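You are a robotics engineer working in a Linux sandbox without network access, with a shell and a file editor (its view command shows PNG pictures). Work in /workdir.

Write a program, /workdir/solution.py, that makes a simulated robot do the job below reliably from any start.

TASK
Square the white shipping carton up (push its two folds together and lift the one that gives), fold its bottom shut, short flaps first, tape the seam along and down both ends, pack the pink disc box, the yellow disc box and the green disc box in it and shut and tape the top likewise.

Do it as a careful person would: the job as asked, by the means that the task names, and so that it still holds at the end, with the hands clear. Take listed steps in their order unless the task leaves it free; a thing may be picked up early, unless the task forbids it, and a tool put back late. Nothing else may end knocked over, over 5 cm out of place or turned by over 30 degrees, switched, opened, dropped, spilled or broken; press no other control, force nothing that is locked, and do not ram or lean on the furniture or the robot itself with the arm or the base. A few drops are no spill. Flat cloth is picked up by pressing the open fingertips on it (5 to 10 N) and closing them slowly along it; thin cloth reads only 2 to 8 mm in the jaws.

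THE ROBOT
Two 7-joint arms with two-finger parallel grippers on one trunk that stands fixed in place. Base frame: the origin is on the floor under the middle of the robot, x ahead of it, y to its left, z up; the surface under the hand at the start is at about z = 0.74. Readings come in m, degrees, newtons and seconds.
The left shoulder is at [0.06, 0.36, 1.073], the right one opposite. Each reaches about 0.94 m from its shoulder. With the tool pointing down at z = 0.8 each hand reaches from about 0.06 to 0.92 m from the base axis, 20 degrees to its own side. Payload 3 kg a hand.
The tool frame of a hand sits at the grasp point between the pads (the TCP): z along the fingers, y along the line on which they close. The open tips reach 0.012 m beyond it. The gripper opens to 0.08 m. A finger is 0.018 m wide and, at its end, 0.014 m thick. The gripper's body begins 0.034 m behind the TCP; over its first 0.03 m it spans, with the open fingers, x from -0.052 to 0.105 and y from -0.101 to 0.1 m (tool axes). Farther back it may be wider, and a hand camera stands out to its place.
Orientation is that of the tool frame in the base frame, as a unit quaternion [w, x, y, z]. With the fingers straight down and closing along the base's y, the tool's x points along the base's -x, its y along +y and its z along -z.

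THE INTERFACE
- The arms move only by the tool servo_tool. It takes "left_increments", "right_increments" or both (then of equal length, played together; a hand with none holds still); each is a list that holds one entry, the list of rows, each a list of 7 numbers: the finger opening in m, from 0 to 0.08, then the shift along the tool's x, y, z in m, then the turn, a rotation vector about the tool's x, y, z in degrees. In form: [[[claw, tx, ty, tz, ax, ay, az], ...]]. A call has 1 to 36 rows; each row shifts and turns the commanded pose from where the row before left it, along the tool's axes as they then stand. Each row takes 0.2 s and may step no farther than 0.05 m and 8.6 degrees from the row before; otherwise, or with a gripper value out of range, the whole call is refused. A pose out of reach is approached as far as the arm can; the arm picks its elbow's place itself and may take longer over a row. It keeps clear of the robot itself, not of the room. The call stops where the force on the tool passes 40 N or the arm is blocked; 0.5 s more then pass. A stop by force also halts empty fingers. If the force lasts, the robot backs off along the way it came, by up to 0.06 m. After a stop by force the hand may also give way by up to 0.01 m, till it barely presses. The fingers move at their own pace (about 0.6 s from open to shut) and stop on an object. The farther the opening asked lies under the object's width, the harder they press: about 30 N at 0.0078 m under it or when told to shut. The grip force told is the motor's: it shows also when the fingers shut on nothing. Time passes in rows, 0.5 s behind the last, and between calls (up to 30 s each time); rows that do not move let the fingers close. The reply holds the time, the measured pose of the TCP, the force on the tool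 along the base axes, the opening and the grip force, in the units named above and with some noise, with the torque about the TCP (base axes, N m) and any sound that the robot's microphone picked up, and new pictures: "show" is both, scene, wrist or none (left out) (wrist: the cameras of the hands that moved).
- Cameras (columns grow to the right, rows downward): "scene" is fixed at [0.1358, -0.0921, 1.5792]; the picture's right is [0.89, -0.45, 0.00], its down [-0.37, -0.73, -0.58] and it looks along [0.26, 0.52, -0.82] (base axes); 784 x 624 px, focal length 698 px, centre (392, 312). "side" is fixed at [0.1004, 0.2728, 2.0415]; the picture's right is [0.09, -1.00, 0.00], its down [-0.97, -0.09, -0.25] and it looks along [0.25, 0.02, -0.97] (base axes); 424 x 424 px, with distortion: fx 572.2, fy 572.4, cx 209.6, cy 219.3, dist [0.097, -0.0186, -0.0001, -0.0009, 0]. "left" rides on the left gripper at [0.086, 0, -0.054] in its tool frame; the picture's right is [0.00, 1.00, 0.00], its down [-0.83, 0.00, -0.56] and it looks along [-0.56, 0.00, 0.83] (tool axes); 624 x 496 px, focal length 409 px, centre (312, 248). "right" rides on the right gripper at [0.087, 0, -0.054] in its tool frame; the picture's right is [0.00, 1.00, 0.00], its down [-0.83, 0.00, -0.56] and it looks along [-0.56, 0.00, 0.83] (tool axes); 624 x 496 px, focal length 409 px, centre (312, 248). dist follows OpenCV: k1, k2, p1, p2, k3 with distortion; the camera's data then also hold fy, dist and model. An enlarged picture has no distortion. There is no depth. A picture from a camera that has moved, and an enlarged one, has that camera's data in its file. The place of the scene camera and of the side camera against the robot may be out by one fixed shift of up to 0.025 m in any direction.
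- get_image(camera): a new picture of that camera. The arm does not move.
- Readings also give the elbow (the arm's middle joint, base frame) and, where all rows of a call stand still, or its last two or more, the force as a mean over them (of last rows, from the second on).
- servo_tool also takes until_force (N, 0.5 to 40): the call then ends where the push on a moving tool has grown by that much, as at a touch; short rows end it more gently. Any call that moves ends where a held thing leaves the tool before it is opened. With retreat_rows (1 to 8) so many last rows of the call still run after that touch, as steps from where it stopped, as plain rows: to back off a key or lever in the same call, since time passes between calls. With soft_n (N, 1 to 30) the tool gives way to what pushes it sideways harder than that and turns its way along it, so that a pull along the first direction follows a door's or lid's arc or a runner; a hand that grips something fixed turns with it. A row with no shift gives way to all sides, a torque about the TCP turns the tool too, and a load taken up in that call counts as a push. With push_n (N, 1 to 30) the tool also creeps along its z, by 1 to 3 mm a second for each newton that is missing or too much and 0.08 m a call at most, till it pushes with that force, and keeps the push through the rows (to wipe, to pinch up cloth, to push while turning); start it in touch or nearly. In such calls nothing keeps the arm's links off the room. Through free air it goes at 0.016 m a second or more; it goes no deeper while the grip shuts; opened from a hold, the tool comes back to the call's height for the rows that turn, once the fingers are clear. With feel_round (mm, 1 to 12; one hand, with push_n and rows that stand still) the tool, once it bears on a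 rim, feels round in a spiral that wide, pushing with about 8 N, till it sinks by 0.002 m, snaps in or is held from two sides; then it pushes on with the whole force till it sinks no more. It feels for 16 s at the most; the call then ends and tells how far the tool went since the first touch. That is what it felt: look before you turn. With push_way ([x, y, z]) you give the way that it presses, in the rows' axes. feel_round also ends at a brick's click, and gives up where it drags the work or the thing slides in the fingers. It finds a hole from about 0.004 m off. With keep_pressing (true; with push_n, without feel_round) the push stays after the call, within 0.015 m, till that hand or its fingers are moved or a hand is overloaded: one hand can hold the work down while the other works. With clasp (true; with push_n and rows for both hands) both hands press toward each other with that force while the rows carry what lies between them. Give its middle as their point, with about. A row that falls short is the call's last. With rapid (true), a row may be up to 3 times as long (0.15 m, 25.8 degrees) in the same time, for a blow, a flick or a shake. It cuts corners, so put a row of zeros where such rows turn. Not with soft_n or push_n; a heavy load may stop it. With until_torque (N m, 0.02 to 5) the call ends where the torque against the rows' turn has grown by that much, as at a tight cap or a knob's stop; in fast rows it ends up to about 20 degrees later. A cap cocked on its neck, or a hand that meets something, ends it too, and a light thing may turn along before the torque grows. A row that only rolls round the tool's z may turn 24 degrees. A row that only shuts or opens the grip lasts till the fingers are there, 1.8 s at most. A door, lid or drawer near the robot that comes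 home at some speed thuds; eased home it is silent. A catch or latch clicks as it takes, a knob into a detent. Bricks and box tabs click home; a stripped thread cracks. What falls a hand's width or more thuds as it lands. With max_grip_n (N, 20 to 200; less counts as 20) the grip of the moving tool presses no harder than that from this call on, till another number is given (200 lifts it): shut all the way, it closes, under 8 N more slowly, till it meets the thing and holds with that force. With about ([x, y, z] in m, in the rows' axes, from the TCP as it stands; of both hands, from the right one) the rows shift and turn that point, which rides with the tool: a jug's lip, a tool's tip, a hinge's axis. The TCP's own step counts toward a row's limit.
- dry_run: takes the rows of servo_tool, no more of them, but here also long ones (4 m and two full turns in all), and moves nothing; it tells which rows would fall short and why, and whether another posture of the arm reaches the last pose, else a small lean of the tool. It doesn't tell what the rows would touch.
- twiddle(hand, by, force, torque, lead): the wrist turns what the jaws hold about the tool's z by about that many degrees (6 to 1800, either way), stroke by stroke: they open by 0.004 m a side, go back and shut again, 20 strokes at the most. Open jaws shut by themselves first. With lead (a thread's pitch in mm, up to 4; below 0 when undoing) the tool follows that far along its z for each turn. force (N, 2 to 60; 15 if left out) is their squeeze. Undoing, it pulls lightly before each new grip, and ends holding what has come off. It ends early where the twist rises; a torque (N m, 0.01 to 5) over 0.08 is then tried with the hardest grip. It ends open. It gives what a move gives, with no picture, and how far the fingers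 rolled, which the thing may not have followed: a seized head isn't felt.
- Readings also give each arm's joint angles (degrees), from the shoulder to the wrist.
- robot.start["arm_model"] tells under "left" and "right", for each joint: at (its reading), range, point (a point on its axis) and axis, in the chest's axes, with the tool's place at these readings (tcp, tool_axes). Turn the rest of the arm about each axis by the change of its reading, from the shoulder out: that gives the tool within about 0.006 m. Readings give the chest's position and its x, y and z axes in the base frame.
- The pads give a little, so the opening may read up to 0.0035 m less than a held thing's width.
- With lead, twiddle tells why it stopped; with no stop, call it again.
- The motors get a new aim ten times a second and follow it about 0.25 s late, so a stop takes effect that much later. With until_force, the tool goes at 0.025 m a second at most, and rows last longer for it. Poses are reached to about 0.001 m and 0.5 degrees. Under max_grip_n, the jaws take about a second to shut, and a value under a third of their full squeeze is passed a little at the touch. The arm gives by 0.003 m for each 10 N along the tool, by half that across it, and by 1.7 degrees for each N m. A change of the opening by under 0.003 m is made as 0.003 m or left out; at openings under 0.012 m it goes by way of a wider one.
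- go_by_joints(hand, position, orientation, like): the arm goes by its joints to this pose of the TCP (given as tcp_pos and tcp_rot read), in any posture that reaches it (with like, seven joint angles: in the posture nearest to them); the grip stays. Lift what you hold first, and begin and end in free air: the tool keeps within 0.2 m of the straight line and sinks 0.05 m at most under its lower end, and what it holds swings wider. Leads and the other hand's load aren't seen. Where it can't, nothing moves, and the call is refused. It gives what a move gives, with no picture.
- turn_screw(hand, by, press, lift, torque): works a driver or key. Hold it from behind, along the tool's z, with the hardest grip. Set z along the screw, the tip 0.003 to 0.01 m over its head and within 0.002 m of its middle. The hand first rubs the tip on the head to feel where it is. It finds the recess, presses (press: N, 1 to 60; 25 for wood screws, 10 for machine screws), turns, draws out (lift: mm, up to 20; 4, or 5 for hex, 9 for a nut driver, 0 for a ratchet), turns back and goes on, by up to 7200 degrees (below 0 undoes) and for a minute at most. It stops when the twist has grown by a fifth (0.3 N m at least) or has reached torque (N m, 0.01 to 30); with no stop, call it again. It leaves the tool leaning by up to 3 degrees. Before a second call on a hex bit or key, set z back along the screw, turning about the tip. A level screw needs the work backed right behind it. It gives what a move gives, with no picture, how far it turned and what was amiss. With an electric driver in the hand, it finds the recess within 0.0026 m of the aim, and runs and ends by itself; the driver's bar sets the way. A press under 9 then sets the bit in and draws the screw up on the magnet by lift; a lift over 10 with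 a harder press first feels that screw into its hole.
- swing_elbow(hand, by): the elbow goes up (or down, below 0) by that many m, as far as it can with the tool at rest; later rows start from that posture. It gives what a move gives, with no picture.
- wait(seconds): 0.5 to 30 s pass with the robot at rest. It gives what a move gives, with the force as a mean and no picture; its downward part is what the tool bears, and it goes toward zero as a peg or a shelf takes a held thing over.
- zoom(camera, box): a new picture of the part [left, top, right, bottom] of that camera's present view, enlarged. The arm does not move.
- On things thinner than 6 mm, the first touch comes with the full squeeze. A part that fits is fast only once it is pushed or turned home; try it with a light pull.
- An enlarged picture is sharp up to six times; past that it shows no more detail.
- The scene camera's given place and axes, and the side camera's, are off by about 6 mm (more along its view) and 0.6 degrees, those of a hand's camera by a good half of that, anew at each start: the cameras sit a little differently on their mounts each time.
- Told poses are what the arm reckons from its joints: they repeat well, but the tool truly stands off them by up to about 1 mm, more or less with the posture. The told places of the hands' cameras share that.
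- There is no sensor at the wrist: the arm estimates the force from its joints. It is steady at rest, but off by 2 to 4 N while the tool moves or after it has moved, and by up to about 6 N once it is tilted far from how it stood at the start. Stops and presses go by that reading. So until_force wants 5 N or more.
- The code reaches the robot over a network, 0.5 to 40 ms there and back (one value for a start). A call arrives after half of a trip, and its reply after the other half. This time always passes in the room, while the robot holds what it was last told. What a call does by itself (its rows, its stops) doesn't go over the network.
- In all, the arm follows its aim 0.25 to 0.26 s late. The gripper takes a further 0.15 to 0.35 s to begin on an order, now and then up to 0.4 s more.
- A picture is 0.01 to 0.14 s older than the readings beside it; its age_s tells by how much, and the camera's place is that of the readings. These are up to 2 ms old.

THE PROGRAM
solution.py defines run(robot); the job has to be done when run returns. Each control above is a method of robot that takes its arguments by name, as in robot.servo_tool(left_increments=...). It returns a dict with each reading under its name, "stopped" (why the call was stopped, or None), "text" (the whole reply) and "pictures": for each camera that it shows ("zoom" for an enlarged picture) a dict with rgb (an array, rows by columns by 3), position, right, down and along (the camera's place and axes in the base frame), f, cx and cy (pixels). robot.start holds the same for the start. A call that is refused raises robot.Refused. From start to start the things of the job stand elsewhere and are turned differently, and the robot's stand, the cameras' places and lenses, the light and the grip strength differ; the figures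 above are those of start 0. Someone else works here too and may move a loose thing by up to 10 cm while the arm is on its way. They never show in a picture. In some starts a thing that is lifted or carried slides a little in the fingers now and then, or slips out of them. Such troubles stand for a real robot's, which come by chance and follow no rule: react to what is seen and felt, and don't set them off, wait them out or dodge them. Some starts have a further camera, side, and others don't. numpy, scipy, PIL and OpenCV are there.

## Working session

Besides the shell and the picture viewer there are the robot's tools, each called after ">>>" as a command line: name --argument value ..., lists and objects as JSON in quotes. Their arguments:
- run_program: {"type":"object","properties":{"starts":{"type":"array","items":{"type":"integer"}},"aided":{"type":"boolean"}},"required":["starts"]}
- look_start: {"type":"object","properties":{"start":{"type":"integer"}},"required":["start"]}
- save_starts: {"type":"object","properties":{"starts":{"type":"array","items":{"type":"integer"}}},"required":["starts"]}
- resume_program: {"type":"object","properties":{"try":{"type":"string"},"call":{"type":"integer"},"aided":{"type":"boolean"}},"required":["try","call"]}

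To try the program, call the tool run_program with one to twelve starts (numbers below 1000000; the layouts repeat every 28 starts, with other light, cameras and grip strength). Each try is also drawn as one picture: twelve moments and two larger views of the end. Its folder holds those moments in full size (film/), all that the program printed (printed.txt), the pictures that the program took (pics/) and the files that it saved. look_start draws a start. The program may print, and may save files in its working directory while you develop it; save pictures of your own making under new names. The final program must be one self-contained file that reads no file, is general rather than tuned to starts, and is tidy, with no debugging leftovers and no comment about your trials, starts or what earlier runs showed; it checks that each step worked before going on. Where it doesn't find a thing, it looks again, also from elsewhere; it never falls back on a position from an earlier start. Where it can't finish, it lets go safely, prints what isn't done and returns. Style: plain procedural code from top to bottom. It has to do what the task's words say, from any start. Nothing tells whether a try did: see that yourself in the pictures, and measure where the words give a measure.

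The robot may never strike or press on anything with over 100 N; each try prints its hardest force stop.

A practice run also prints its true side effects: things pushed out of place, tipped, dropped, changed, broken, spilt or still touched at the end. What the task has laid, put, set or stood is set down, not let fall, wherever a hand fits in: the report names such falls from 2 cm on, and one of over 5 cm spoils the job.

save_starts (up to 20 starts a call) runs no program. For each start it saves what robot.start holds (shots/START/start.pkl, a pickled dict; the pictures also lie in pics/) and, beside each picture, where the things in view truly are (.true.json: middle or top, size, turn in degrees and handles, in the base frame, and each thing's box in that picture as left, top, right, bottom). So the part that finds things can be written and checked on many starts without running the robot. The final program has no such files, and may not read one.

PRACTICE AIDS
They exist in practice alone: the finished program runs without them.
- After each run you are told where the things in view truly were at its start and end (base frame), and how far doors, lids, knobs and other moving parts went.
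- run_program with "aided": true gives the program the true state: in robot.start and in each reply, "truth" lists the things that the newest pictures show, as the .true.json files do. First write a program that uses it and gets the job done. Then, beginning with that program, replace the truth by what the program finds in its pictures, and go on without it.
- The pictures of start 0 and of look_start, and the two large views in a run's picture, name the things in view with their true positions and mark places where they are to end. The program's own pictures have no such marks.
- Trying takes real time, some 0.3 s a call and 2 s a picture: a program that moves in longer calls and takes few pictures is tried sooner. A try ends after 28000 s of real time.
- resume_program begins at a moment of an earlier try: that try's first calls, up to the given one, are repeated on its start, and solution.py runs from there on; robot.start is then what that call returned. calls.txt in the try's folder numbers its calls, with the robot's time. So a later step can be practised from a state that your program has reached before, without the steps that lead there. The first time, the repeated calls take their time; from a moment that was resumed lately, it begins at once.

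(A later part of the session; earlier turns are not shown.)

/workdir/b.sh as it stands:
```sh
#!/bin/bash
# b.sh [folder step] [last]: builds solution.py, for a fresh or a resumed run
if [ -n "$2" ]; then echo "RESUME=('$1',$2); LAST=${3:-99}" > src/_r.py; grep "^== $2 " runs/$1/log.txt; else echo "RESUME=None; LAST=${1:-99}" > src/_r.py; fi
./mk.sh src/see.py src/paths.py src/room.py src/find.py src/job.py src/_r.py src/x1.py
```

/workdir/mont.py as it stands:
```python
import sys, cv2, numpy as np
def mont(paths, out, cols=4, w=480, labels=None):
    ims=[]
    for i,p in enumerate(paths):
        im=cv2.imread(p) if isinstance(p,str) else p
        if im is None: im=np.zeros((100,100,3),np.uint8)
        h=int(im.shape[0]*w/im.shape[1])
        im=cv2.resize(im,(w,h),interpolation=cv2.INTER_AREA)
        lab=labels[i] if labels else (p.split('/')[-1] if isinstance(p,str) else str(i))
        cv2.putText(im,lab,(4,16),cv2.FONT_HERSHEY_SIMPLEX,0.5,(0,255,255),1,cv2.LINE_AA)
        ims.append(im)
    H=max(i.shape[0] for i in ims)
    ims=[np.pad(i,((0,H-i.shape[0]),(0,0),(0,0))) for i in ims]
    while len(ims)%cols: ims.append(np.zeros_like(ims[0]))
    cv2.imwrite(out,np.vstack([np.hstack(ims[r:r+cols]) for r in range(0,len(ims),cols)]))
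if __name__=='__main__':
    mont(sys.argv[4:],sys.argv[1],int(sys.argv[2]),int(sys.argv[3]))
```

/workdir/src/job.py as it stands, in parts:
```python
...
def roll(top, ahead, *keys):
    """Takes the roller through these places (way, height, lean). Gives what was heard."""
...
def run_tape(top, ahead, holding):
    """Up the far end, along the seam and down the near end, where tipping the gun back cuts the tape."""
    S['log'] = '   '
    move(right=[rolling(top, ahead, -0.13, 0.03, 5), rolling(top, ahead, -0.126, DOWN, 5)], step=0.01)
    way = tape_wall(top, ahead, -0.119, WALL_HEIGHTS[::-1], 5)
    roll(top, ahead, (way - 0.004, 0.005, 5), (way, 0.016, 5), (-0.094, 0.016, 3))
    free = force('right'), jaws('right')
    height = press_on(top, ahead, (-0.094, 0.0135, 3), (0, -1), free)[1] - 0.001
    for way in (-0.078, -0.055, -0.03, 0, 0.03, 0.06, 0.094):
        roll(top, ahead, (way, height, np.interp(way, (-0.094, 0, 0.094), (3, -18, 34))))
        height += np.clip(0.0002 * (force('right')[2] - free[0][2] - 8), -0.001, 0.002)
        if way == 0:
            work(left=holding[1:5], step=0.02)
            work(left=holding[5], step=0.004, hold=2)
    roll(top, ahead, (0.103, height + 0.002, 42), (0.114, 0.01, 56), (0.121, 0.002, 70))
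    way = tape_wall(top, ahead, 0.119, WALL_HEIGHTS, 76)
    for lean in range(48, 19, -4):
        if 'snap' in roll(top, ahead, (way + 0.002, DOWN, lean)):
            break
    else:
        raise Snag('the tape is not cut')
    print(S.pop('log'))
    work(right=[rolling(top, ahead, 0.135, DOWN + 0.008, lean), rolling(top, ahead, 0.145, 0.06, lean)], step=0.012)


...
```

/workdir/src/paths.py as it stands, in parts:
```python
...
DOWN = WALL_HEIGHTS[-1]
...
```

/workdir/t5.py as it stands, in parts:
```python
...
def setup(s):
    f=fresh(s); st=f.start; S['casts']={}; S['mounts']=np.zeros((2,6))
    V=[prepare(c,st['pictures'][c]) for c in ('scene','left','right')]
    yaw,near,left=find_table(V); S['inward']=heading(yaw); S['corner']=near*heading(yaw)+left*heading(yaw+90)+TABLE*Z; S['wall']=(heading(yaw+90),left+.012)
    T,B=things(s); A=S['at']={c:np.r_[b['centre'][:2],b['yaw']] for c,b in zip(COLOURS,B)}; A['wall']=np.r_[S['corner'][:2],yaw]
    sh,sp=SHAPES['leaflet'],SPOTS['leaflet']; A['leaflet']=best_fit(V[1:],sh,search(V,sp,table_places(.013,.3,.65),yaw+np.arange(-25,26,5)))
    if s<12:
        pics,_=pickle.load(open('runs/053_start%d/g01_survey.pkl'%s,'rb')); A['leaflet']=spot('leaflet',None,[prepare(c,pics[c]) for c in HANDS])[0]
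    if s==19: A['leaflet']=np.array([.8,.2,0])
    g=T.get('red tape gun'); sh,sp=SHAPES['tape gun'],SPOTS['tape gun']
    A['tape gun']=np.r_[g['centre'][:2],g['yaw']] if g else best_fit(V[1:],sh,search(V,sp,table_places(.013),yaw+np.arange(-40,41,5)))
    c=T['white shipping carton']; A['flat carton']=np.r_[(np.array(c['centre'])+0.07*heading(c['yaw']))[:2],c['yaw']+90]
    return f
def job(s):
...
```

```bash
cd /workdir; sed -i "s/^    return f$/    S['lane']=S['wall'][1]-placed(0*Z,A['tape gun'])@S['wall'][0]\n    return f/" t5.py; cat runs/076*/log.txt | cut -c1-900; grep -h "S$" runs/066*/log.txt runs/064*/log.txt | rev | cut -c1-150 | rev; time python3 t5.py
```

```text
== 6 tape the bottom t=328 call=113 g=15 cpu=0
  see tapegun 608,-91,1 q0.63 
   reach right rank 1.6 s 25,2,-12,110,3,79,11 -> 33,11,-9,106,7,74,20 
   reach left rank 1.7 s -1,-10,33,124,6,64,35 -> 9,13,8,129,63,40,-119 
  again stanslee 555,83,5,0,86,82,53,51 q0.81 err -1,1,0
  again tapegun 609,-92,1 q0.88 err -2,0,-1
   gun: tcp in gun axes [-31.5 -17.5  34.1] tilt 1 yaw off 0.4 grip 21.6 told [-28.  -18.5  52. ]
     !! t=465.6 heard: snap
    119,40:-1 119,40:-1 118,40:1 116,40:1 114,40:2 113,40:4g22 111,40:3g22R 111,25:1g22R 111,8:3g22 110,8:2g22R 94,16:-6 94,14:-4 94,12:0R 78,11:4R 55,11:1R 30,11:2R 0,12:-3R 30,11:2RR 60,11:3R 94,11:0RR 121,2:-1 119,8:-1 119,8:-1 118,8:-2 116,8:-1 114,8:-1 113,8:-2 111,8:-4 110,8:-5R 110,25:-4R 110,40:-4 108,40:-7R 110,40:-1g22 110,40:-1g22 110,40:0g22 110,40:0g22 110,40:-1g22 110,40:-6g25S
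[down] t=489.3 | R p=580,-112,774 e=0,0,0 F=0,2,-1 g=21.8
  see stanslee 556,83,6,0,90,90,71,71 q0.48 err -2,0,0
     truth  fbf=90 bbf=90 rbf=90 lbf=90 rw=90 | C 551,154,860 yaw -174 tilt 90
     tape [1.0, 1.0]
     tape [0.8, 0.93]
     tape [1.0]
 0 | work 447,120,-6 1.0+1.8 n=12 gaps 88,40,142,19,21 0.1,0.3,0.0,0.0,0.3,0.8,0.3,0.0 7s | flat 454,189,10>435,195,15 4.5+1.3 n=14 gaps 33,29,132,5,40 0.0,1.3,0.0 7s
 1 | work 541,62,-1 0.4+0.4 n=14 gaps 36,137,33,53,92 0.0,0.1,0.0,0.3,0.0,0.0,0.0,0.0 7s | flat 623,165,-9>514,95,-6 0.7+0.9 n=6 gaps 21,149,34,31,150 0.0,0.9,0.0 6s
 2 | work 559,140,0 0.4+0.4 n=5 gaps 24,37,134,55,150 0.1,0.0,0.2,0.0,0.0,0.0,0.0,0.0 4s | flat 555,97,2>577,137,-24 2.7+1.0 n=13 gaps -16,33,58,38,143 0.0,0.9,0.0 7s
 3 | work 510,123,8 0.7+0.6 n=11 gaps 44,22,118,40,21 0.0,0.0,0.0,0.2,0.1,0.0,0.2,0.0 6s | flat 500,120,-38>444,121,2 0.5+1.0 n=9 gaps 67,43,101,33,109 0.0,1.0,0.0 6s
 4 | work 564,126,0 0.2+0.2 n=9 gaps 78,102,109,40,76 0.1,0.0,0.0,0.1,0.0,0.0,0.0,0.0 6s | flat 564,152,-75>585,195,-15 0.9+0.9 n=16 gaps 60,75,54,33,65 0.0,0.9,0.0 8s
 5 | work 513,181,5 0.4+0.5 n=13 gaps 27,38,81,55,97 0.1,0.0,0.0,0.0,0.1,0.0,0.2,0.0 7s | flat 487,236,32>477,188,14 0.4+1.0 n=8 gaps 46,43,126,23,162 0.0,1.0,0.0 6s
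 6 | work 511,118,7 0.1+0.6 n=10 gaps 156,49,83,51,66 0.0,0.0,0.0,0.2,0.1,0.0,0.2,0.0 6s | flat 584,241,82>454,144,1 1.2+1.0 n=5 gaps 120,34,93,31,157 0.0,0.9,0.0 6s
 7 | work 505,75,-6 0.2+0.3 n=10 gaps 71,95,144,69,29 0.1,0.1,0.0,0.0,0.0,0.1,0.0,0.0 6s | flat 492,137,-21>460,75,-10 0.1+1.0 n=34 gaps 79,148,176,44,79 0.0,0.9,0.0 10s
 8 none
 9 | work 569,93,-6 0.3+0.2 n=6 gaps 57,110,75,27,77 0.0,0.0,0.0,0.0,0.0,0.0,0.0,0.1 4s | flat 608,153,-59>560,150,-35 2.8+1.0 n=5 gaps 18,106,24,14,70 0.0,0.9,0.0 5s
10 | work 570,84,-12 0.4+1.1 n=7 gaps 79,28,55,50,110 0.0,0.1,0.0,0.0,0.0,0.3,0.0,0.7 5s | flat 707,96,-18>570,150,-30 2.5+1.0 n=16 gaps 47,-10,47,41,107 0.0,0.9,0.0 7s
11 | work 559,133,2 0.2+0.4 n=14 gaps 95,45,56,36,89 0.1,0.0,0.2,0.1,0.0,0.0,0.0,0.0 7s | flat 583,142,-39>664,223,-4 3.2+1.0 n=10 gaps 117,43,-16,29,35 0.0,0.9,0.1 6s
12 | work 546,102,0 0.1+0.1 n=26 gaps 52,127,44,52,153 0.0,0.0,0.0,0.1,0.0,0.0,0.0,0.0 11s | flat 709,120,3>489,121,0 1.0+0.9 n=5 gaps 73,111,43,17,242 0.0,0.9,0.0 6s
13 | work 476,84,0 0.2+0.8 n=24 gaps 34,75,101,52,134 0.1,0.1,0.0,0.1,0.2,0.0,0.2,0.0 11s | flat 511,117,-5>470,90,-5 0.9+0.9 n=22 gaps 35,109,100,17,177 0.0,0.9,0.0 8s
14 | work 507,163,8 0.4+0.6 n=14 gaps 22,89,188,52,115 0.1,0.0,0.0,0.1,0.2,0.0,0.2,0.0 7s | flat 585,134,26>451,132,2 1.1+1.0 n=7 gaps 42,145,187,17,200 0.0,0.9,0.0 5s
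15 | work 545,100,-2 0.4+0.1 n=16 gaps 133,22,78,40,87 0.0,0.0,0.0,0.0,0.0,0.0,0.0,0.0 8s | flat 617,107,1>455,107,3 0.6+0.9 n=10 gaps 58,27,108,33,208 0.0,0.9,0.0 6s
16 | work 537,99,0 0.3+0.2 n=8 gaps 109,26,38,79,105 0.0,0.0,0.0,0.1,0.0,0.0,0.0,0.0 5s | flat 615,75,1>525,60,0 0.1+0.9 n=46 gaps 177,58,51,51,164 0.0,0.9,0.0 11s
17 | work 508,126,2 0.1+0.3 n=6 gaps 99,153,44,47,140 0.0,0.0,0.0,0.0,0.1,0.0,0.1,0.0 4s | flat 563,188,12>495,146,2 0.9+0.9 n=11 gaps 117,133,40,17,165 0.0,0.9,0.0 6s
18 | work 515,88,-4 0.1+0.1 n=9 gaps 52,57,49,103,115 0.0,0.0,0.0,0.0,0.0,0.1,0.0,0.0 6s | flat 477,84,1>477,84,1 -0.9+0.9 n=1 gaps 96,52,81,67,190 0.0,0.9,0.0 5s
19 | work 514,123,1 0.0+0.2 n=6 gaps 50,85,157,46,107 0.0,0.0,0.0,0.0,0.1,0.0,0.1,0.0 4s | flat 672,201,2>573,178,-34 1.7+1.0 n=9 gaps 96,70,36,21,33 0.1,0.9,0.0 6s
20 | work 502,106,0 0.2+0.3 n=15 gaps 103,54,56,27,136 0.0,0.0,0.0,0.0,0.1,0.0,0.1,0.0 7s | flat 609,154,-16>460,175,10 3.0+1.0 n=3 gaps 92,20,35,17,182 0.0,1.0,0.0 5s
21 | work 525,84,-4 0.2+0.1 n=8 gaps 104,58,54,33,96 0.0,0.0,0.0,0.0,0.0,0.0,0.0,0.0 5s | flat 469,167,5>485,134,2 1.3+0.9 n=9 gaps 18,41,64,20,142 0.0,0.9,0.0 6s
22 | work 507,70,-5 0.2+0.2 n=18 gaps 63,45,166,52,131 0.1,0.1,0.0,0.0,0.0,0.1,0.0,0.0 8s | flat 570,120,0>509,124,-4 0.4+0.9 n=18 gaps 41,33,100,31,161 0.0,0.9,0.0 7s
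23 | work 559,97,0 0.4+0.2 n=6 gaps 22,45,77,70,154 0.1,0.0,0.0,0.1,0.0,0.0,0.0,0.0 4s | flat 551,100,4>532,54,0 0.4+0.9 n=20 gaps 25,36,124,38,224 0.0,0.9,0.0 7s
24 | work 552,97,0 0.4+0.2 n=6 gaps 22,126,54,52,213 0.0,0.0,0.0,0.1,0.0,0.0,0.0,0.0 4s | flat 640,106,-10>540,70,-16 0.7+0.9 n=7 gaps 26,88,56,21,224 0.0,0.9,0.0 6s
25 none
26 | work 528,142,0 0.2+0.1 n=10 gaps 54,31,151,42,91 0.0,0.0,0.0,0.0,0.0,0.0,0.0,0.0 6s | flat 610,152,4>510,145,0 0.9+0.9 n=5 gaps 34,55,109,17,151 0.0,0.9,0.0 5s
27 | work 469,41,-6 0.3+1.0 n=19 gaps 153,135,166,51,48 0.3,0.3,0.0,0.1,0.1,0.2,0.1,0.0 9s | flat 516,286,-11>385,50,-5 0.5+1.1 n=11 gaps 156,84,210,23,155 0.0,1.0,0.1 7sbash: rev: command not found
bash: rev: command not found

real	3m18.704s
user	6m10.511s
sys	0m9.985s
```

```bash
cd /workdir; grep -h "S$" runs/066*/log.txt runs/064*/log.txt runs/07[0-4]*/log.txt | awk '{s=""; for(i=NF-6;i<=NF;i++) s=s" "$i; print s}' | head -30; python3 mont.py v/a.png 3 500 shots/8/pics/000_scene.png shots/8/pics/000_left.png shots/8/pics/000_right.png shots/25/pics/000_scene.png shots/25/pics/000_left.png shots/25/pics/000_right.png; ls shots/8 shots/8/pics
```

```text
shots/8:
pics
start.pkl

shots/8/pics:
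000_left.json
000_left.png
000_left.true.json
000_right.json
000_right.png
000_right.true.json
000_scene.json
000_scene.png
000_scene.true.json
000_side.json
000_side.png
000_side.true.json
```

View /workdir/v/a.png

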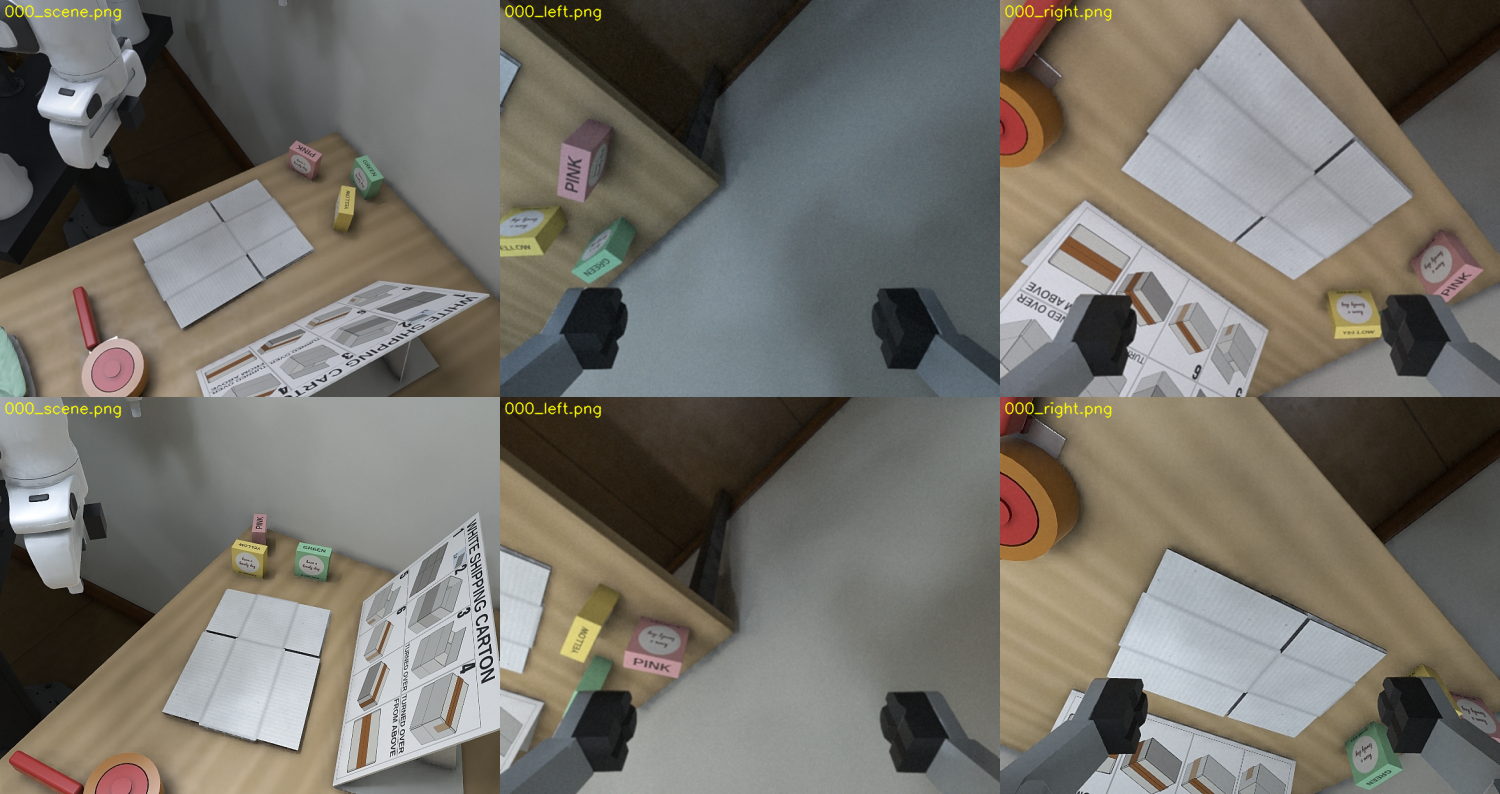

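```bash
cd /workdir; python3 - <<'E'
s=open('src/job.py').read()
s=s.replace("for lean in range(48, 19, -4):\n        if 'snap' in roll(top, ahead, (way + 0.002, DOWN, lean)):","for lean in range(44, 11, -4):\n        if 'snap' in roll(top, ahead, (way + 0.001, DOWN, lean)):")
open('src/job.py','w').write(s)
E
./b.sh
```

```text
(no output)
```

>>> run_program --starts '[0,2,3,5,7,9,11,19]' --aided true

```text
start 0: the program ran to its end; ended at 543 s after 220 calls; force stops 0; side effects: none; picture: runs/077_start0/film.png
truly, at the start (base frame, m): white shipping carton middle [0.442, 0.258, 0.741], turned -80.0 degrees; disc box middle [0.413, 0.495, 0.778], turned -157.0 degrees; white shipping carton inside top [0.398, 0.251, 0.813], turned -80.0 degrees; disc box middle [0.524, 0.452, 0.778], turned 118.0 degrees; disc box middle [0.592, 0.554, 0.778], turned 82.0 degrees; white shipping carton back wall middle [0.466, 0.12, 0.75], turned to 178.0 degrees (shut 90.0, open 0.0); white shipping carton back top flap middle [0.55, 0.135, 0.75], turned to 0.0 degrees (shut 90.0, open 0.0); red tape gun middle [0.47, -0.081, 0.769], turned -4.0 degrees; white shipping carton back bottom flap middle [0.382, 0.106, 0.75], turned to 0.0 degrees (shut 90.0, open 0.0); leaflet middle [0.724, 0.256, 0.873], turned -87.0 degrees; white shipping carton front top flap middle [0.526, 0.273, 0.741], turned to 0.0 degrees (shut 90.0, open 0.0); white shipping carton left wall middle [0.437, 0.288, 0.747], turned to 2.0 degrees (shut 90.0, open 0.0); white shipping carton left top flap middle [0.517, 0.302, 0.747], turned to 0.0 degrees (shut 90.0, open 0.0); white shipping carton front bottom flap middle [0.358, 0.244, 0.741], turned to 0.0 degrees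 (shut 90.0, open 0.0); white shipping carton left bottom flap middle [0.356, 0.274, 0.747], turned to 0.0 degrees (shut 90.0, open 0.0)
truly, at the end (base frame, m): white shipping carton middle [0.43, 0.201, 0.86], turned 179.0 degrees; disc box middle [0.393, 0.553, 0.778], turned -128.0 degrees; white shipping carton inside top [0.429, 0.129, 0.905], turned 179.0 degrees; disc box middle [0.524, 0.452, 0.778], turned 118.0 degrees; disc box middle [0.592, 0.554, 0.778], turned 82.0 degrees; white shipping carton front bottom flap middle [0.429, 0.165, 0.91], turned to 90.3 degrees (shut 90.0, open 0.0); white shipping carton back bottom flap middle [0.428, 0.093, 0.91], turned to 90.1 degrees (shut 90.0, open 0.0); white shipping carton right bottom flap middle [0.363, 0.13, 0.907], turned to 90.0 degrees (shut 90.0, open 0.0); white shipping carton back wall middle [0.428, 0.058, 0.86], turned to 90.1 degrees (shut 90.0, open 0.0); white shipping carton right wall middle [0.327, 0.13, 0.86], turned to 89.9 degrees (shut 90.0, open 0.0); white shipping carton left bottom flap middle [0.495, 0.129, 0.907], turned to 90.0 degrees (shut 90.0, open 0.0); white shipping carton left wall middle [0.53, 0.128, 0.86], turned to 89.9 degrees (shut 90.0, open 0.0)
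truly, parts that move: white shipping carton back wall turns from 90 (shut) to 0 (open) degrees: 178 at the start, 48.6 to 178 on the way, 90.1 at the end; white shipping carton back top flap turns from 90 (shut) to 0 (open) degrees: 0 at the start, -0.5 to 1.8 on the way, 0.6 at the end; white shipping carton back bottom flap turns from 90 (shut) to 0 (open) degrees: 0 at the start, -1.6 to 90.3 on the way, 90.1 at the end; white shipping carton front top flap turns from 90 (shut) to 0 (open) degrees: 0 at the start, -0.3 to 1.9 on the way, 1.4 at the end; white shipping carton left wall turns from 90 (shut) to 0 (open) degrees: 2 at the start, 2 to 131.4 on the way, 89.9 at the end; white shipping carton left top flap turns from 90 (shut) to 0 (open) degrees: 0 at the start, 0 to 0 on the way, 0 at the end; white shipping carton front bottom flap turns from 90 (shut) to 0 (open) degrees: 0 at the start, -1.5 to 90.3 on the way, 90.3 at the end; white shipping carton left bottom flap turns from 90 (shut) to 0 (open) degrees: 0 at the start, 0 to 105.3 on the way, 90 at the end

start 2: the program ran to its end; ended at 1061 s after 434 calls; force stops 0; side effects: none; picture: runs/077_start2/film.png
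truly, at the start (base frame, m): white shipping carton middle [0.553, 0.167, 0.741], turned -88.0 degrees; disc box middle [0.604, 0.334, 0.778], turned 118.0 degrees; white shipping carton inside top [0.508, 0.165, 0.813], turned -88.0 degrees; disc box middle [0.476, 0.361, 0.778], turned 31.0 degrees; disc box middle [0.737, 0.425, 0.778], turned 119.0 degrees; white shipping carton back wall middle [0.558, 0.027, 0.75], turned to 178.0 degrees (shut 90.0, open 0.0); white shipping carton right wall middle [0.559, -0.003, 0.744], turned to 2.0 degrees (shut 90.0, open 0.0); white shipping carton right top flap middle [0.641, 0.0, 0.744], turned to -0.0 degrees (shut 90.0, open 0.0); white shipping carton back top flap middle [0.643, 0.03, 0.75], turned to 0.0 degrees (shut 90.0, open 0.0); red tape gun middle [0.659, -0.159, 0.769], turned 31.0 degrees; white shipping carton right bottom flap middle [0.477, -0.006, 0.744], turned to -0.0 degrees (shut 90.0, open 0.0); white shipping carton back bottom flap middle [0.473, 0.024, 0.75], turned to 0.0 degrees (shut 90.0, open 0.0); white shipping carton front top flap middle [0.638, 0.17, 0.741], turned to 0.0 degrees (shut 90.0, open 0.0); white shipping carton left bottom flap middle [0.47, 0.194, 0.747], turned to 0.0 degrees (shut 90.0, open 0.0); white shipping carton left wall middle [0.552, 0.197, 0.747], turned to 2.0 degrees (shut 90.0, open 0.0); white shipping carton front bottom flap middle [0.468, 0.164, 0.741], turned to 0.0 degrees (shut 90.0, open 0.0)
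truly, at the end (base frame, m): white shipping carton middle [0.555, 0.184, 0.791], turned -8.0 degrees; disc box middle [0.596, 0.135, 0.784], turned -8.0 degrees; white shipping carton inside top [0.546, 0.113, 0.747], turned -8.0 degrees; disc box middle [0.585, 0.082, 0.784], turned 173.0 degrees; disc box middle [0.5, 0.118, 0.784], turned 172.0 degrees; white shipping carton back top flap middle [0.541, 0.077, 0.841], turned to 90.1 degrees (shut 90.0, open 0.0); white shipping carton front top flap middle [0.551, 0.149, 0.841], turned to 90.3 degrees (shut 90.0, open 0.0); white shipping carton left top flap middle [0.48, 0.122, 0.838], turned to 90.0 degrees (shut 90.0, open 0.0); white shipping carton back wall middle [0.537, 0.042, 0.791], turned to 90.1 degrees (shut 90.0, open 0.0); white shipping carton right top flap middle [0.611, 0.104, 0.838], turned to 90.0 degrees (shut 90.0, open 0.0)
truly, parts that move: white shipping carton back wall turns from 90 (shut) to 0 (open) degrees: 178 at the start, 48.6 to 178 on the way, 90.1 at the end; white shipping carton right wall turns from 90 (shut) to 0 (open) degrees: 2 at the start, 2 to 131.4 on the way, 89.9 at the end; white shipping carton right top flap turns from 90 (shut) to 0 (open) degrees: -0 at the start, -0 to 100.6 on the way, 90 at the end; white shipping carton back top flap turns from 90 (shut) to 0 (open) degrees: 0 at the start, -106.8 to 90.4 on the way, 90.1 at the end; white shipping carton right bottom flap turns from 90 (shut) to 0 (open) degrees: -0 at the start, -0 to 107.3 on the way, 89.7 at the end; white shipping carton back bottom flap turns from 90 (shut) to 0 (open) degrees: 0 at the start, -1.8 to 90.3 on the way, 90 at the end; white shipping carton front top flap turns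 from 90 (shut) to 0 (open) degrees: 0 at the start, -107 to 90.3 on the way, 90.3 at the end; white shipping carton left bottom flap turns from 90 (shut) to 0 (open) degrees: 0 at the start, 0 to 107.6 on the way, 89.7 at the end

start 3: the program ran to its end; ended at 226 s after 103 calls; force stops 0; side effects: none; picture: runs/077_start3/film.png
truly, at the start (base frame, m): white shipping carton middle [0.543, 0.175, 0.741], turned -128.0 degrees; disc box middle [0.402, 0.461, 0.778], turned 150.0 degrees; white shipping carton inside top [0.508, 0.202, 0.813], turned -128.0 degrees; disc box middle [0.524, 0.417, 0.778], turned -158.0 degrees; disc box middle [0.633, 0.428, 0.778], turned 103.0 degrees; white shipping carton back wall middle [0.458, 0.064, 0.75], turned to 178.0 degrees (shut 90.0, open 0.0); white shipping carton back top flap middle [0.526, 0.012, 0.75], turned to 0.0 degrees (shut 90.0, open 0.0); white shipping carton right top flap middle [0.505, -0.01, 0.744], turned to -0.0 degrees (shut 90.0, open 0.0); white shipping carton back bottom flap middle [0.39, 0.116, 0.75], turned to 0.0 degrees (shut 90.0, open 0.0); white shipping carton right bottom flap middle [0.374, 0.09, 0.744], turned to -0.0 degrees (shut 90.0, open 0.0); white shipping carton front top flap middle [0.611, 0.123, 0.741], turned to 0.0 degrees (shut 90.0, open 0.0); white shipping carton left wall middle [0.561, 0.199, 0.747], turned to 2.0 degrees (shut 90.0, open 0.0); white shipping carton left top flap middle [0.627, 0.149, 0.747], turned to 0.0 degrees (shut 90.0, open 0.0); white shipping carton front bottom flap middle [0.475, 0.227, 0.741], turned to 0.0 degrees (shut 90.0, open 0.0); white shipping carton left bottom flap middle [0.496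, 0.249, 0.747], turned to 0.0 degrees (shut 90.0, open 0.0); red tape gun middle [0.52, -0.198, 0.769], turned 3.0 degrees
truly, at the end (base frame, m): white shipping carton middle [0.45, 0.24, 0.838], turned -94.0 degrees; disc box middle [0.402, 0.461, 0.778], turned 150.0 degrees; disc box middle [0.524, 0.417, 0.778], turned -158.0 degrees; disc box middle [0.633, 0.428, 0.778], turned 103.0 degrees; white shipping carton left bottom flap middle [0.365, 0.203, 0.936], turned to 0.0 degrees (shut 90.0, open 0.0); white shipping carton left wall middle [0.447, 0.198, 0.936], turned to 73.1 degrees (shut 90.0, open 0.0); white shipping carton left top flap middle [0.529, 0.192, 0.936], turned to 0.0 degrees (shut 90.0, open 0.0); white shipping carton front bottom flap middle [0.364, 0.246, 0.838], turned to 0.1 degrees (shut 90.0, open 0.0); white shipping carton back bottom flap middle [0.355, 0.103, 0.839], turned to 0.1 degrees (shut 90.0, open 0.0); white shipping carton back wall middle [0.44, 0.097, 0.839], turned to 106.9 degrees (shut 90.0, open 0.0); white shipping carton front top flap middle [0.535, 0.234, 0.838], turned to 0.1 degrees (shut 90.0, open 0.0); white shipping carton back top flap middle [0.525, 0.092, 0.839], turned to 0.0 degrees (shut 90.0, open 0.0)
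truly, parts that move: white shipping carton back wall turns from 90 (shut) to 0 (open) degrees: 178 at the start, 48.5 to 178 on the way, 106.9 at the end; white shipping carton back top flap turns from 90 (shut) to 0 (open) degrees: 0 at the start, 0 to 0 on the way, 0 at the end; white shipping carton right top flap turns from 90 (shut) to 0 (open) degrees: -0 at the start, -0 to -0 on the way, 0 at the end; white shipping carton back bottom flap turns from 90 (shut) to 0 (open) degrees: 0 at the start, 0 to 0.1 on the way, 0.1 at the end; white shipping carton right bottom flap turns from 90 (shut) to 0 (open) degrees: -0 at the start, -0 to -0 on the way, 0 at the end; white shipping carton front top flap turns from 90 (shut) to 0 (open) degrees: 0 at the start, 0 to 0.1 on the way, 0.1 at the end; white shipping carton left wall turns from 90 (shut) to 0 (open) degrees: 2 at the start, 2 to 131.5 on the way, 73.1 at the end; white shipping carton left top flap turns from 90 (shut) to 0 (open) degrees: 0 at the start, 0 to 0 on the way, 0 at the end

start 5: the program ran to its end; ended at 1043 s after 434 calls; force stops 0; side effects: none; picture: runs/077_start5/film.png
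truly, at the start (base frame, m): white shipping carton middle [0.45, 0.295, 0.741], turned -58.0 degrees; disc box middle [0.44, 0.49, 0.778], turned -171.0 degrees; white shipping carton inside top [0.412, 0.272, 0.813], turned -58.0 degrees; disc box middle [0.562, 0.467, 0.778], turned -57.0 degrees; disc box middle [0.529, 0.583, 0.778], turned -122.0 degrees; white shipping carton back bottom flap middle [0.452, 0.131, 0.75], turned to 0.0 degrees (shut 90.0, open 0.0); white shipping carton right bottom flap middle [0.47, 0.107, 0.744], turned to -0.0 degrees (shut 90.0, open 0.0); white shipping carton left top flap middle [0.504, 0.364, 0.747], turned to 0.0 degrees (shut 90.0, open 0.0); white shipping carton back wall middle [0.524, 0.176, 0.75], turned to 178.0 degrees (shut 90.0, open 0.0); white shipping carton right wall middle [0.54, 0.151, 0.744], turned to 2.0 degrees (shut 90.0, open 0.0); white shipping carton left wall middle [0.434, 0.321, 0.747], turned to 2.0 degrees (shut 90.0, open 0.0); white shipping carton front top flap middle [0.523, 0.34, 0.741], turned to 0.0 degrees (shut 90.0, open 0.0); white shipping carton right top flap middle [0.61, 0.194, 0.744], turned to -0.0 degrees (shut 90.0, open 0.0); white shipping carton back top flap middle [0.597, 0.221, 0.75], turned to 0.0 degrees (shut 90.0, open 0.0); white shipping carton left bottom flap middle [0.365, 0.277, 0.747], turned to 0.0 degrees (shut 90.0, open 0.0); red tape gun middle [0.615, -0.109, 0.769], turned 6.0 degrees
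truly, at the end (base frame, m): white shipping carton middle [0.487, 0.242, 0.791], turned 6.0 degrees; disc box middle [0.536, 0.204, 0.784], turned 5.0 degrees; white shipping carton inside top [0.494, 0.171, 0.747], turned 6.0 degrees; white shipping carton back top flap middle [0.498, 0.135, 0.841], turned to 90.1 degrees (shut 90.0, open 0.0); white shipping carton left top flap middle [0.428, 0.165, 0.838], turned to 90.0 degrees (shut 90.0, open 0.0); white shipping carton front top flap middle [0.49, 0.207, 0.841], turned to 90.3 degrees (shut 90.0, open 0.0); white shipping carton right top flap middle [0.56, 0.178, 0.838], turned to 90.0 degrees (shut 90.0, open 0.0); white shipping carton back wall middle [0.501, 0.1, 0.791], turned to 90.3 degrees (shut 90.0, open 0.0); white shipping carton left wall middle [0.393, 0.161, 0.791], turned to 89.7 degrees (shut 90.0, open 0.0)
truly, parts that move: white shipping carton back bottom flap turns from 90 (shut) to 0 (open) degrees: 0 at the start, -1.8 to 90.3 on the way, 90 at the end; white shipping carton right bottom flap turns from 90 (shut) to 0 (open) degrees: -0 at the start, -0 to 104.2 on the way, 89.7 at the end; white shipping carton left top flap turns from 90 (shut) to 0 (open) degrees: 0 at the start, 0 to 98.9 on the way, 90 at the end; white shipping carton back wall turns from 90 (shut) to 0 (open) degrees: 178 at the start, 48.7 to 178 on the way, 90.3 at the end; white shipping carton right wall turns from 90 (shut) to 0 (open) degrees: 2 at the start, 2 to 131.3 on the way, 89.7 at the end; white shipping carton left wall turns from 90 (shut) to 0 (open) degrees: 2 at the start, 2 to 131.3 on the way, 89.7 at the end; white shipping carton front top flap turns from 90 (shut) to 0 (open) degrees: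 0 at the start, -109.5 to 90.3 on the way, 90.3 at the end; white shipping carton right top flap turns from 90 (shut) to 0 (open) degrees: -0 at the start, -0 to 101.8 on the way, 90 at the end

start 7: the program ran to its end; ended at 1024 s after 411 calls; force stops 0; side effects: none; picture: runs/077_start7/film.png
truly, at the start (base frame, m): white shipping carton middle [0.517, 0.202, 0.741], turned -111.0 degrees; disc box middle [0.455, 0.417, 0.778], turned -142.0 degrees; white shipping carton inside top [0.475, 0.218, 0.813], turned -111.0 degrees; disc box middle [0.604, 0.479, 0.778], turned 47.0 degrees; disc box middle [0.446, 0.505, 0.778], turned 14.0 degrees; white shipping carton back top flap middle [0.546, 0.041, 0.75], turned to 0.0 degrees (shut 90.0, open 0.0); white shipping carton back wall middle [0.466, 0.072, 0.75], turned to 178.0 degrees (shut 90.0, open 0.0); white shipping carton front top flap middle [0.596, 0.171, 0.741], turned to 0.0 degrees (shut 90.0, open 0.0); white shipping carton left top flap middle [0.604, 0.201, 0.747], turned to 0.0 degrees (shut 90.0, open 0.0); white shipping carton right top flap middle [0.532, 0.014, 0.744], turned to -0.0 degrees (shut 90.0, open 0.0); white shipping carton left wall middle [0.527, 0.23, 0.747], turned to 2.0 degrees (shut 90.0, open 0.0); white shipping carton right wall middle [0.455, 0.043, 0.744], turned to 2.0 degrees (shut 90.0, open 0.0); white shipping carton back bottom flap middle [0.386, 0.102, 0.75], turned to 0.0 degrees (shut 90.0, open 0.0); white shipping carton front bottom flap middle [0.437, 0.233, 0.741], turned to 0.0 degrees (shut 90.0, open 0.0); white shipping carton left bottom flap middle [0.451, 0.26, 0.747], turned to 0.0 degrees (shut 90.0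, open 0.0); white shipping carton right bottom flap middle [0.379, 0.073, 0.744], turned to -0.0 degrees (shut 90.0, open 0.0)
truly, at the end (base frame, m): white shipping carton middle [0.51, 0.161, 0.791], turned -1.0 degrees; disc box middle [0.563, 0.117, 0.784], turned -2.0 degrees; white shipping carton inside top [0.508, 0.09, 0.747], turned -1.0 degrees; disc box middle [0.557, 0.061, 0.784], turned -1.0 degrees; white shipping carton back top flap middle [0.508, 0.054, 0.841], turned to 90.2 degrees (shut 90.0, open 0.0); white shipping carton left top flap middle [0.442, 0.091, 0.838], turned to 90.0 degrees (shut 90.0, open 0.0); white shipping carton front top flap middle [0.509, 0.126, 0.841], turned to 90.3 degrees (shut 90.0, open 0.0); white shipping carton back wall middle [0.507, 0.018, 0.791], turned to 90.2 degrees (shut 90.0, open 0.0); white shipping carton right top flap middle [0.575, 0.088, 0.838], turned to 90.0 degrees (shut 90.0, open 0.0); white shipping carton left wall middle [0.407, 0.092, 0.791], turned to 89.8 degrees (shut 90.0, open 0.0)
truly, parts that move: white shipping carton back top flap turns from 90 (shut) to 0 (open) degrees: 0 at the start, -106.6 to 90.4 on the way, 90.2 at the end; white shipping carton back wall turns from 90 (shut) to 0 (open) degrees: 178 at the start, 48.8 to 178 on the way, 90.2 at the end; white shipping carton front top flap turns from 90 (shut) to 0 (open) degrees: 0 at the start, -108.6 to 90.3 on the way, 90.3 at the end; white shipping carton left top flap turns from 90 (shut) to 0 (open) degrees: 0 at the start, 0 to 101.4 on the way, 90 at the end; white shipping carton right top flap turns from 90 (shut) to 0 (open) degrees: -0 at the start, -0 to 101.8 on the way, 90 at the end; white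 shipping carton left wall turns from 90 (shut) to 0 (open) degrees: 2 at the start, 2 to 131.2 on the way, 89.8 at the end; white shipping carton right wall turns from 90 (shut) to 0 (open) degrees: 2 at the start, 2 to 131.2 on the way, 89.8 at the end; white shipping carton back bottom flap turns from 90 (shut) to 0 (open) degrees: 0 at the start, -1.5 to 90.3 on the way, 90 at the end

start 9: the program ran to its end; ended at 1126 s after 472 calls; force stops 1, the hardest at 40 N; side effects: none; picture: runs/077_start9/film.png
truly, at the start (base frame, m): disc box middle [0.486, 0.357, 0.778], turned 166.0 degrees; white shipping carton inside top [0.646, 0.228, 0.813], turned -149.0 degrees; disc box middle [0.608, 0.516, 0.778], turned -154.0 degrees; disc box middle [0.692, 0.419, 0.778], turned 119.0 degrees; white shipping carton right wall middle [0.524, 0.101, 0.744], turned to 2.0 degrees (shut 90.0, open 0.0); white shipping carton right bottom flap middle [0.481, 0.171, 0.744], turned to -0.0 degrees (shut 90.0, open 0.0); white shipping carton back wall middle [0.549, 0.117, 0.75], turned to 178.0 degrees (shut 90.0, open 0.0); white shipping carton right top flap middle [0.566, 0.031, 0.744], turned to -0.0 degrees (shut 90.0, open 0.0); white shipping carton back bottom flap middle [0.505, 0.19, 0.75], turned to 0.0 degrees (shut 90.0, open 0.0); white shipping carton back top flap middle [0.594, 0.044, 0.75], turned to 0.0 degrees (shut 90.0, open 0.0); white shipping carton front bottom flap middle [0.624, 0.263, 0.741], turned to 0.0 degrees (shut 90.0, open 0.0); red tape gun middle [0.611, -0.092, 0.769], turned 2.0 degrees; white shipping carton left bottom flap middle [0.652, 0.275, 0.747], turned to 0.0 degrees (shut 90.0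, open 0.0); white shipping carton front top flap middle [0.713, 0.117, 0.741], turned to 0.0 degrees (shut 90.0, open 0.0); white shipping carton left wall middle [0.694, 0.205, 0.747], turned to 2.0 degrees (shut 90.0, open 0.0)
truly, at the end (base frame, m): white shipping carton middle [0.565, 0.157, 0.791], turned -6.0 degrees; disc box middle [0.608, 0.108, 0.784], turned 174.0 degrees; white shipping carton inside top [0.558, 0.086, 0.747], turned -6.0 degrees; disc box middle [0.601, 0.053, 0.784], turned 175.0 degrees; disc box middle [0.512, 0.091, 0.784], turned -6.0 degrees; white shipping carton back top flap middle [0.555, 0.05, 0.841], turned to 90.1 degrees (shut 90.0, open 0.0); white shipping carton left top flap middle [0.493, 0.092, 0.838], turned to 90.0 degrees (shut 90.0, open 0.0); white shipping carton front top flap middle [0.562, 0.122, 0.841], turned to 90.3 degrees (shut 90.0, open 0.0); white shipping carton right top flap middle [0.624, 0.079, 0.838], turned to 90.0 degrees (shut 90.0, open 0.0); white shipping carton back wall middle [0.551, 0.014, 0.791], turned to 90.3 degrees (shut 90.0, open 0.0); white shipping carton left wall middle [0.457, 0.096, 0.791], turned to 89.7 degrees (shut 90.0, open 0.0)
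truly, parts that move: white shipping carton right wall turns from 90 (shut) to 0 (open) degrees: 2 at the start, 2 to 130.8 on the way, 89.7 at the end; white shipping carton right bottom flap turns from 90 (shut) to 0 (open) degrees: -0 at the start, -0 to 106.2 on the way, 89.7 at the end; white shipping carton back wall turns from 90 (shut) to 0 (open) degrees: 178 at the start, 49.2 to 178 on the way, 90.3 at the end; white shipping carton right top flap turns from 90 (shut) to 0 (open) degrees: -0 at the start, -0 to 101.8 on the way, 90 at the end; white shipping carton back bottom flap turns from 90 (shut) to 0 (open) degrees: 0 at the start, -1.6 to 90.3 on the way, 90 at the end; white shipping carton back top flap turns from 90 (shut) to 0 (open) degrees: 0 at the start, -107.4 to 90.4 on the way, 90.1 at the end; white shipping carton front bottom flap turns from 90 (shut) to 0 (open) degrees: 0 at the start, -1.5 to 90.3 on the way, 90 at the end; white shipping carton left bottom flap turns from 90 (shut) to 0 (open) degrees: 0 at the start, 0 to 107.7 on the way, 89.7 at the end

start 11: the program ran to its end; ended at 211 s after 92 calls; force stops 0; side effects: none; picture: runs/077_start11/film.png
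truly, at the start (base frame, m): white shipping carton middle [0.627, 0.196, 0.741], turned -129.0 degrees; disc box middle [0.403, 0.439, 0.778], turned 133.0 degrees; white shipping carton inside top [0.593, 0.224, 0.813], turned -129.0 degrees; disc box middle [0.47, 0.312, 0.778], turned 47.0 degrees; disc box middle [0.679, 0.365, 0.778], turned 43.0 degrees; white shipping carton left bottom flap middle [0.582, 0.271, 0.747], turned to 0.0 degrees (shut 90.0, open 0.0); white shipping carton front bottom flap middle [0.561, 0.249, 0.741], turned to 0.0 degrees (shut 90.0, open 0.0); red tape gun middle [0.523, -0.144, 0.769], turned 17.0 degrees; white shipping carton right wall middle [0.521, 0.063, 0.744], turned to 2.0 degrees (shut 90.0, open 0.0); white shipping carton back wall middle [0.54, 0.087, 0.75], turned to 178.0 degrees (shut 90.0, open 0.0); white shipping carton right top flap middle [0.586, 0.012, 0.744], turned to -0.0 degrees (shut 90.0, open 0.0); white shipping carton back top flap middle [0.607, 0.033, 0.75], turned to 0.0 degrees (shut 90.0, open 0.0); white shipping carton right bottom flap middle [0.457, 0.114, 0.744], turned to -0.0 degrees (shut 90.0, open 0.0); white shipping carton back bottom flap middle [0.473, 0.14, 0.75], turned to 0.0 degrees (shut 90.0, open 0.0); white shipping carton left wall middle [0.646, 0.22, 0.747], turned to 2.0 degrees (shut 90.0, open 0.0); white shipping carton front top flap middle [0.694, 0.143, 0.741], turned to 0.0 degrees (shut 90.0, open 0.0)
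truly, at the end (base frame, m): white shipping carton middle [0.648, 0.28, 0.838], turned -125.0 degrees; disc box middle [0.403, 0.439, 0.778], turned 133.0 degrees; white shipping carton inside top [0.572, 0.25, 0.86], turned -125.0 degrees; disc box middle [0.47, 0.312, 0.778], turned 47.0 degrees; disc box middle [0.68, 0.447, 0.778], turned 43.0 degrees; white shipping carton left bottom flap middle [0.557, 0.293, 0.935], turned to 0.0 degrees (shut 90.0, open 0.0); white shipping carton left wall middle [0.624, 0.247, 0.935], turned to 72.3 degrees (shut 90.0, open 0.0); white shipping carton left top flap middle [0.692, 0.2, 0.935], turned to 0.0 degrees (shut 90.0, open 0.0); white shipping carton back bottom flap middle [0.496, 0.212, 0.839], turned to 0.0 degrees (shut 90.0, open 0.0); white shipping carton front bottom flap middle [0.577, 0.329, 0.838], turned to 0.1 degrees (shut 90.0, open 0.0); white shipping carton back wall middle [0.566, 0.163, 0.839], turned to 107.7 degrees (shut 90.0, open 0.0); white shipping carton back top flap middle [0.636, 0.114, 0.839], turned to 0.0 degrees (shut 90.0, open 0.0)
truly, parts that move: white shipping carton left bottom flap turns from 90 (shut) to 0 (open) degrees: 0 at the start, 0 to 0 on the way, 0 at the end; white shipping carton front bottom flap turns from 90 (shut) to 0 (open) degrees: 0 at the start, 0 to 0.1 on the way, 0.1 at the end; white shipping carton right wall turns from 90 (shut) to 0 (open) degrees: 2 at the start, 2 to 130.9 on the way, 72.3 at the end; white shipping carton back wall turns from 90 (shut) to 0 (open) degrees: 178 at the start, 49.1 to 178 on the way, 107.7 at the end; white shipping carton right top flap turns from 90 (shut) to 0 (open) degrees: -0 at the start, -0 to -0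 on the way, -0 at the end; white shipping carton back top flap turns from 90 (shut) to 0 (open) degrees: 0 at the start, 0 to 0 on the way, 0 at the end; white shipping carton right bottom flap turns from 90 (shut) to 0 (open) degrees: -0 at the start, -0 to -0 on the way, -0 at the end; white shipping carton back bottom flap turns from 90 (shut) to 0 (open) degrees: 0 at the start, 0 to 0 on the way, 0 at the end

start 19: the program ran to its end; ended at 221 s after 106 calls; force stops 0; side effects: none; picture: runs/077_start19/film.png
truly, at the start (base frame, m): white shipping carton middle [0.67, 0.271, 0.741], turned -88.0 degrees; disc box middle [0.423, 0.41, 0.778], turned -77.0 degrees; white shipping carton inside top [0.625, 0.27, 0.813], turned -88.0 degrees; disc box middle [0.602, 0.495, 0.778], turned -4.0 degrees; disc box middle [0.714, 0.44, 0.778], turned -45.0 degrees; white shipping carton back bottom flap middle [0.588, 0.129, 0.75], turned to 0.0 degrees (shut 90.0, open 0.0); white shipping carton right bottom flap middle [0.593, 0.099, 0.744], turned to -0.0 degrees (shut 90.0, open 0.0); red tape gun middle [0.611, -0.105, 0.769], turned 31.0 degrees; white shipping carton left bottom flap middle [0.587, 0.299, 0.747], turned to 0.0 degrees (shut 90.0, open 0.0); white shipping carton back wall middle [0.674, 0.131, 0.75], turned to 178.0 degrees (shut 90.0, open 0.0); white shipping carton right wall middle [0.675, 0.101, 0.744], turned to 2.0 degrees (shut 90.0, open 0.0); white shipping carton front bottom flap middle [0.585, 0.269, 0.741], turned to 0.0 degrees (shut 90.0, open 0.0)
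truly, at the end (base frame, m): white shipping carton middle [0.607, 0.249, 0.838], turned -127.0 degrees; disc box middle [0.423, 0.41, 0.778], turned -77.0 degrees; white shipping carton inside top [0.53, 0.221, 0.859], turned -127.0 degrees; disc box middle [0.602, 0.495, 0.778], turned -4.0 degrees; disc box middle [0.714, 0.44, 0.778], turned -45.0 degrees; white shipping carton left bottom flap middle [0.516, 0.265, 0.936], turned to 0.0 degrees (shut 90.0, open 0.0); white shipping carton left wall middle [0.582, 0.216, 0.936], turned to 72.5 degrees (shut 90.0, open 0.0); white shipping carton back bottom flap middle [0.453, 0.185, 0.839], turned to 0.2 degrees (shut 90.0, open 0.0); white shipping carton left top flap middle [0.648, 0.167, 0.936], turned to 0.0 degrees (shut 90.0, open 0.0); white shipping carton front bottom flap middle [0.538, 0.3, 0.838], turned to 0.1 degrees (shut 90.0, open 0.0); white shipping carton back wall middle [0.522, 0.134, 0.839], turned to 107.5 degrees (shut 90.0, open 0.0); white shipping carton back top flap middle [0.59, 0.083, 0.839], turned to 0.0 degrees (shut 90.0, open 0.0)
truly, parts that move: white shipping carton back bottom flap turns from 90 (shut) to 0 (open) degrees: 0 at the start, 0 to 0.2 on the way, 0.2 at the end; white shipping carton right bottom flap turns from 90 (shut) to 0 (open) degrees: -0 at the start, -0 to -0 on the way, 0 at the end; white shipping carton left bottom flap turns from 90 (shut) to 0 (open) degrees: 0 at the start, 0 to 0 on the way, 0 at the end; white shipping carton back wall turns from 90 (shut) to 0 (open) degrees: 178 at the start, 48.9 to 178 on the way, 107.5 at the end; white shipping carton right wall turns from 90 (shut) to 0 (open) degrees: 2 at the start, 2 to 131.1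 on the way, 72.5 at the end; white shipping carton front bottom flap turns from 90 (shut) to 0 (open) degrees: 0 at the start, 0 to 0.1 on the way, 0.1 at the end; white shipping carton left wall turns from 90 (shut) to 0 (open) degrees: 2 at the start, 2 to 131.1 on the way, 72.5 at the end; white shipping carton back top flap turns from 90 (shut) to 0 (open) degrees: 0 at the start, 0 to 0 on the way, 0 at the end
```

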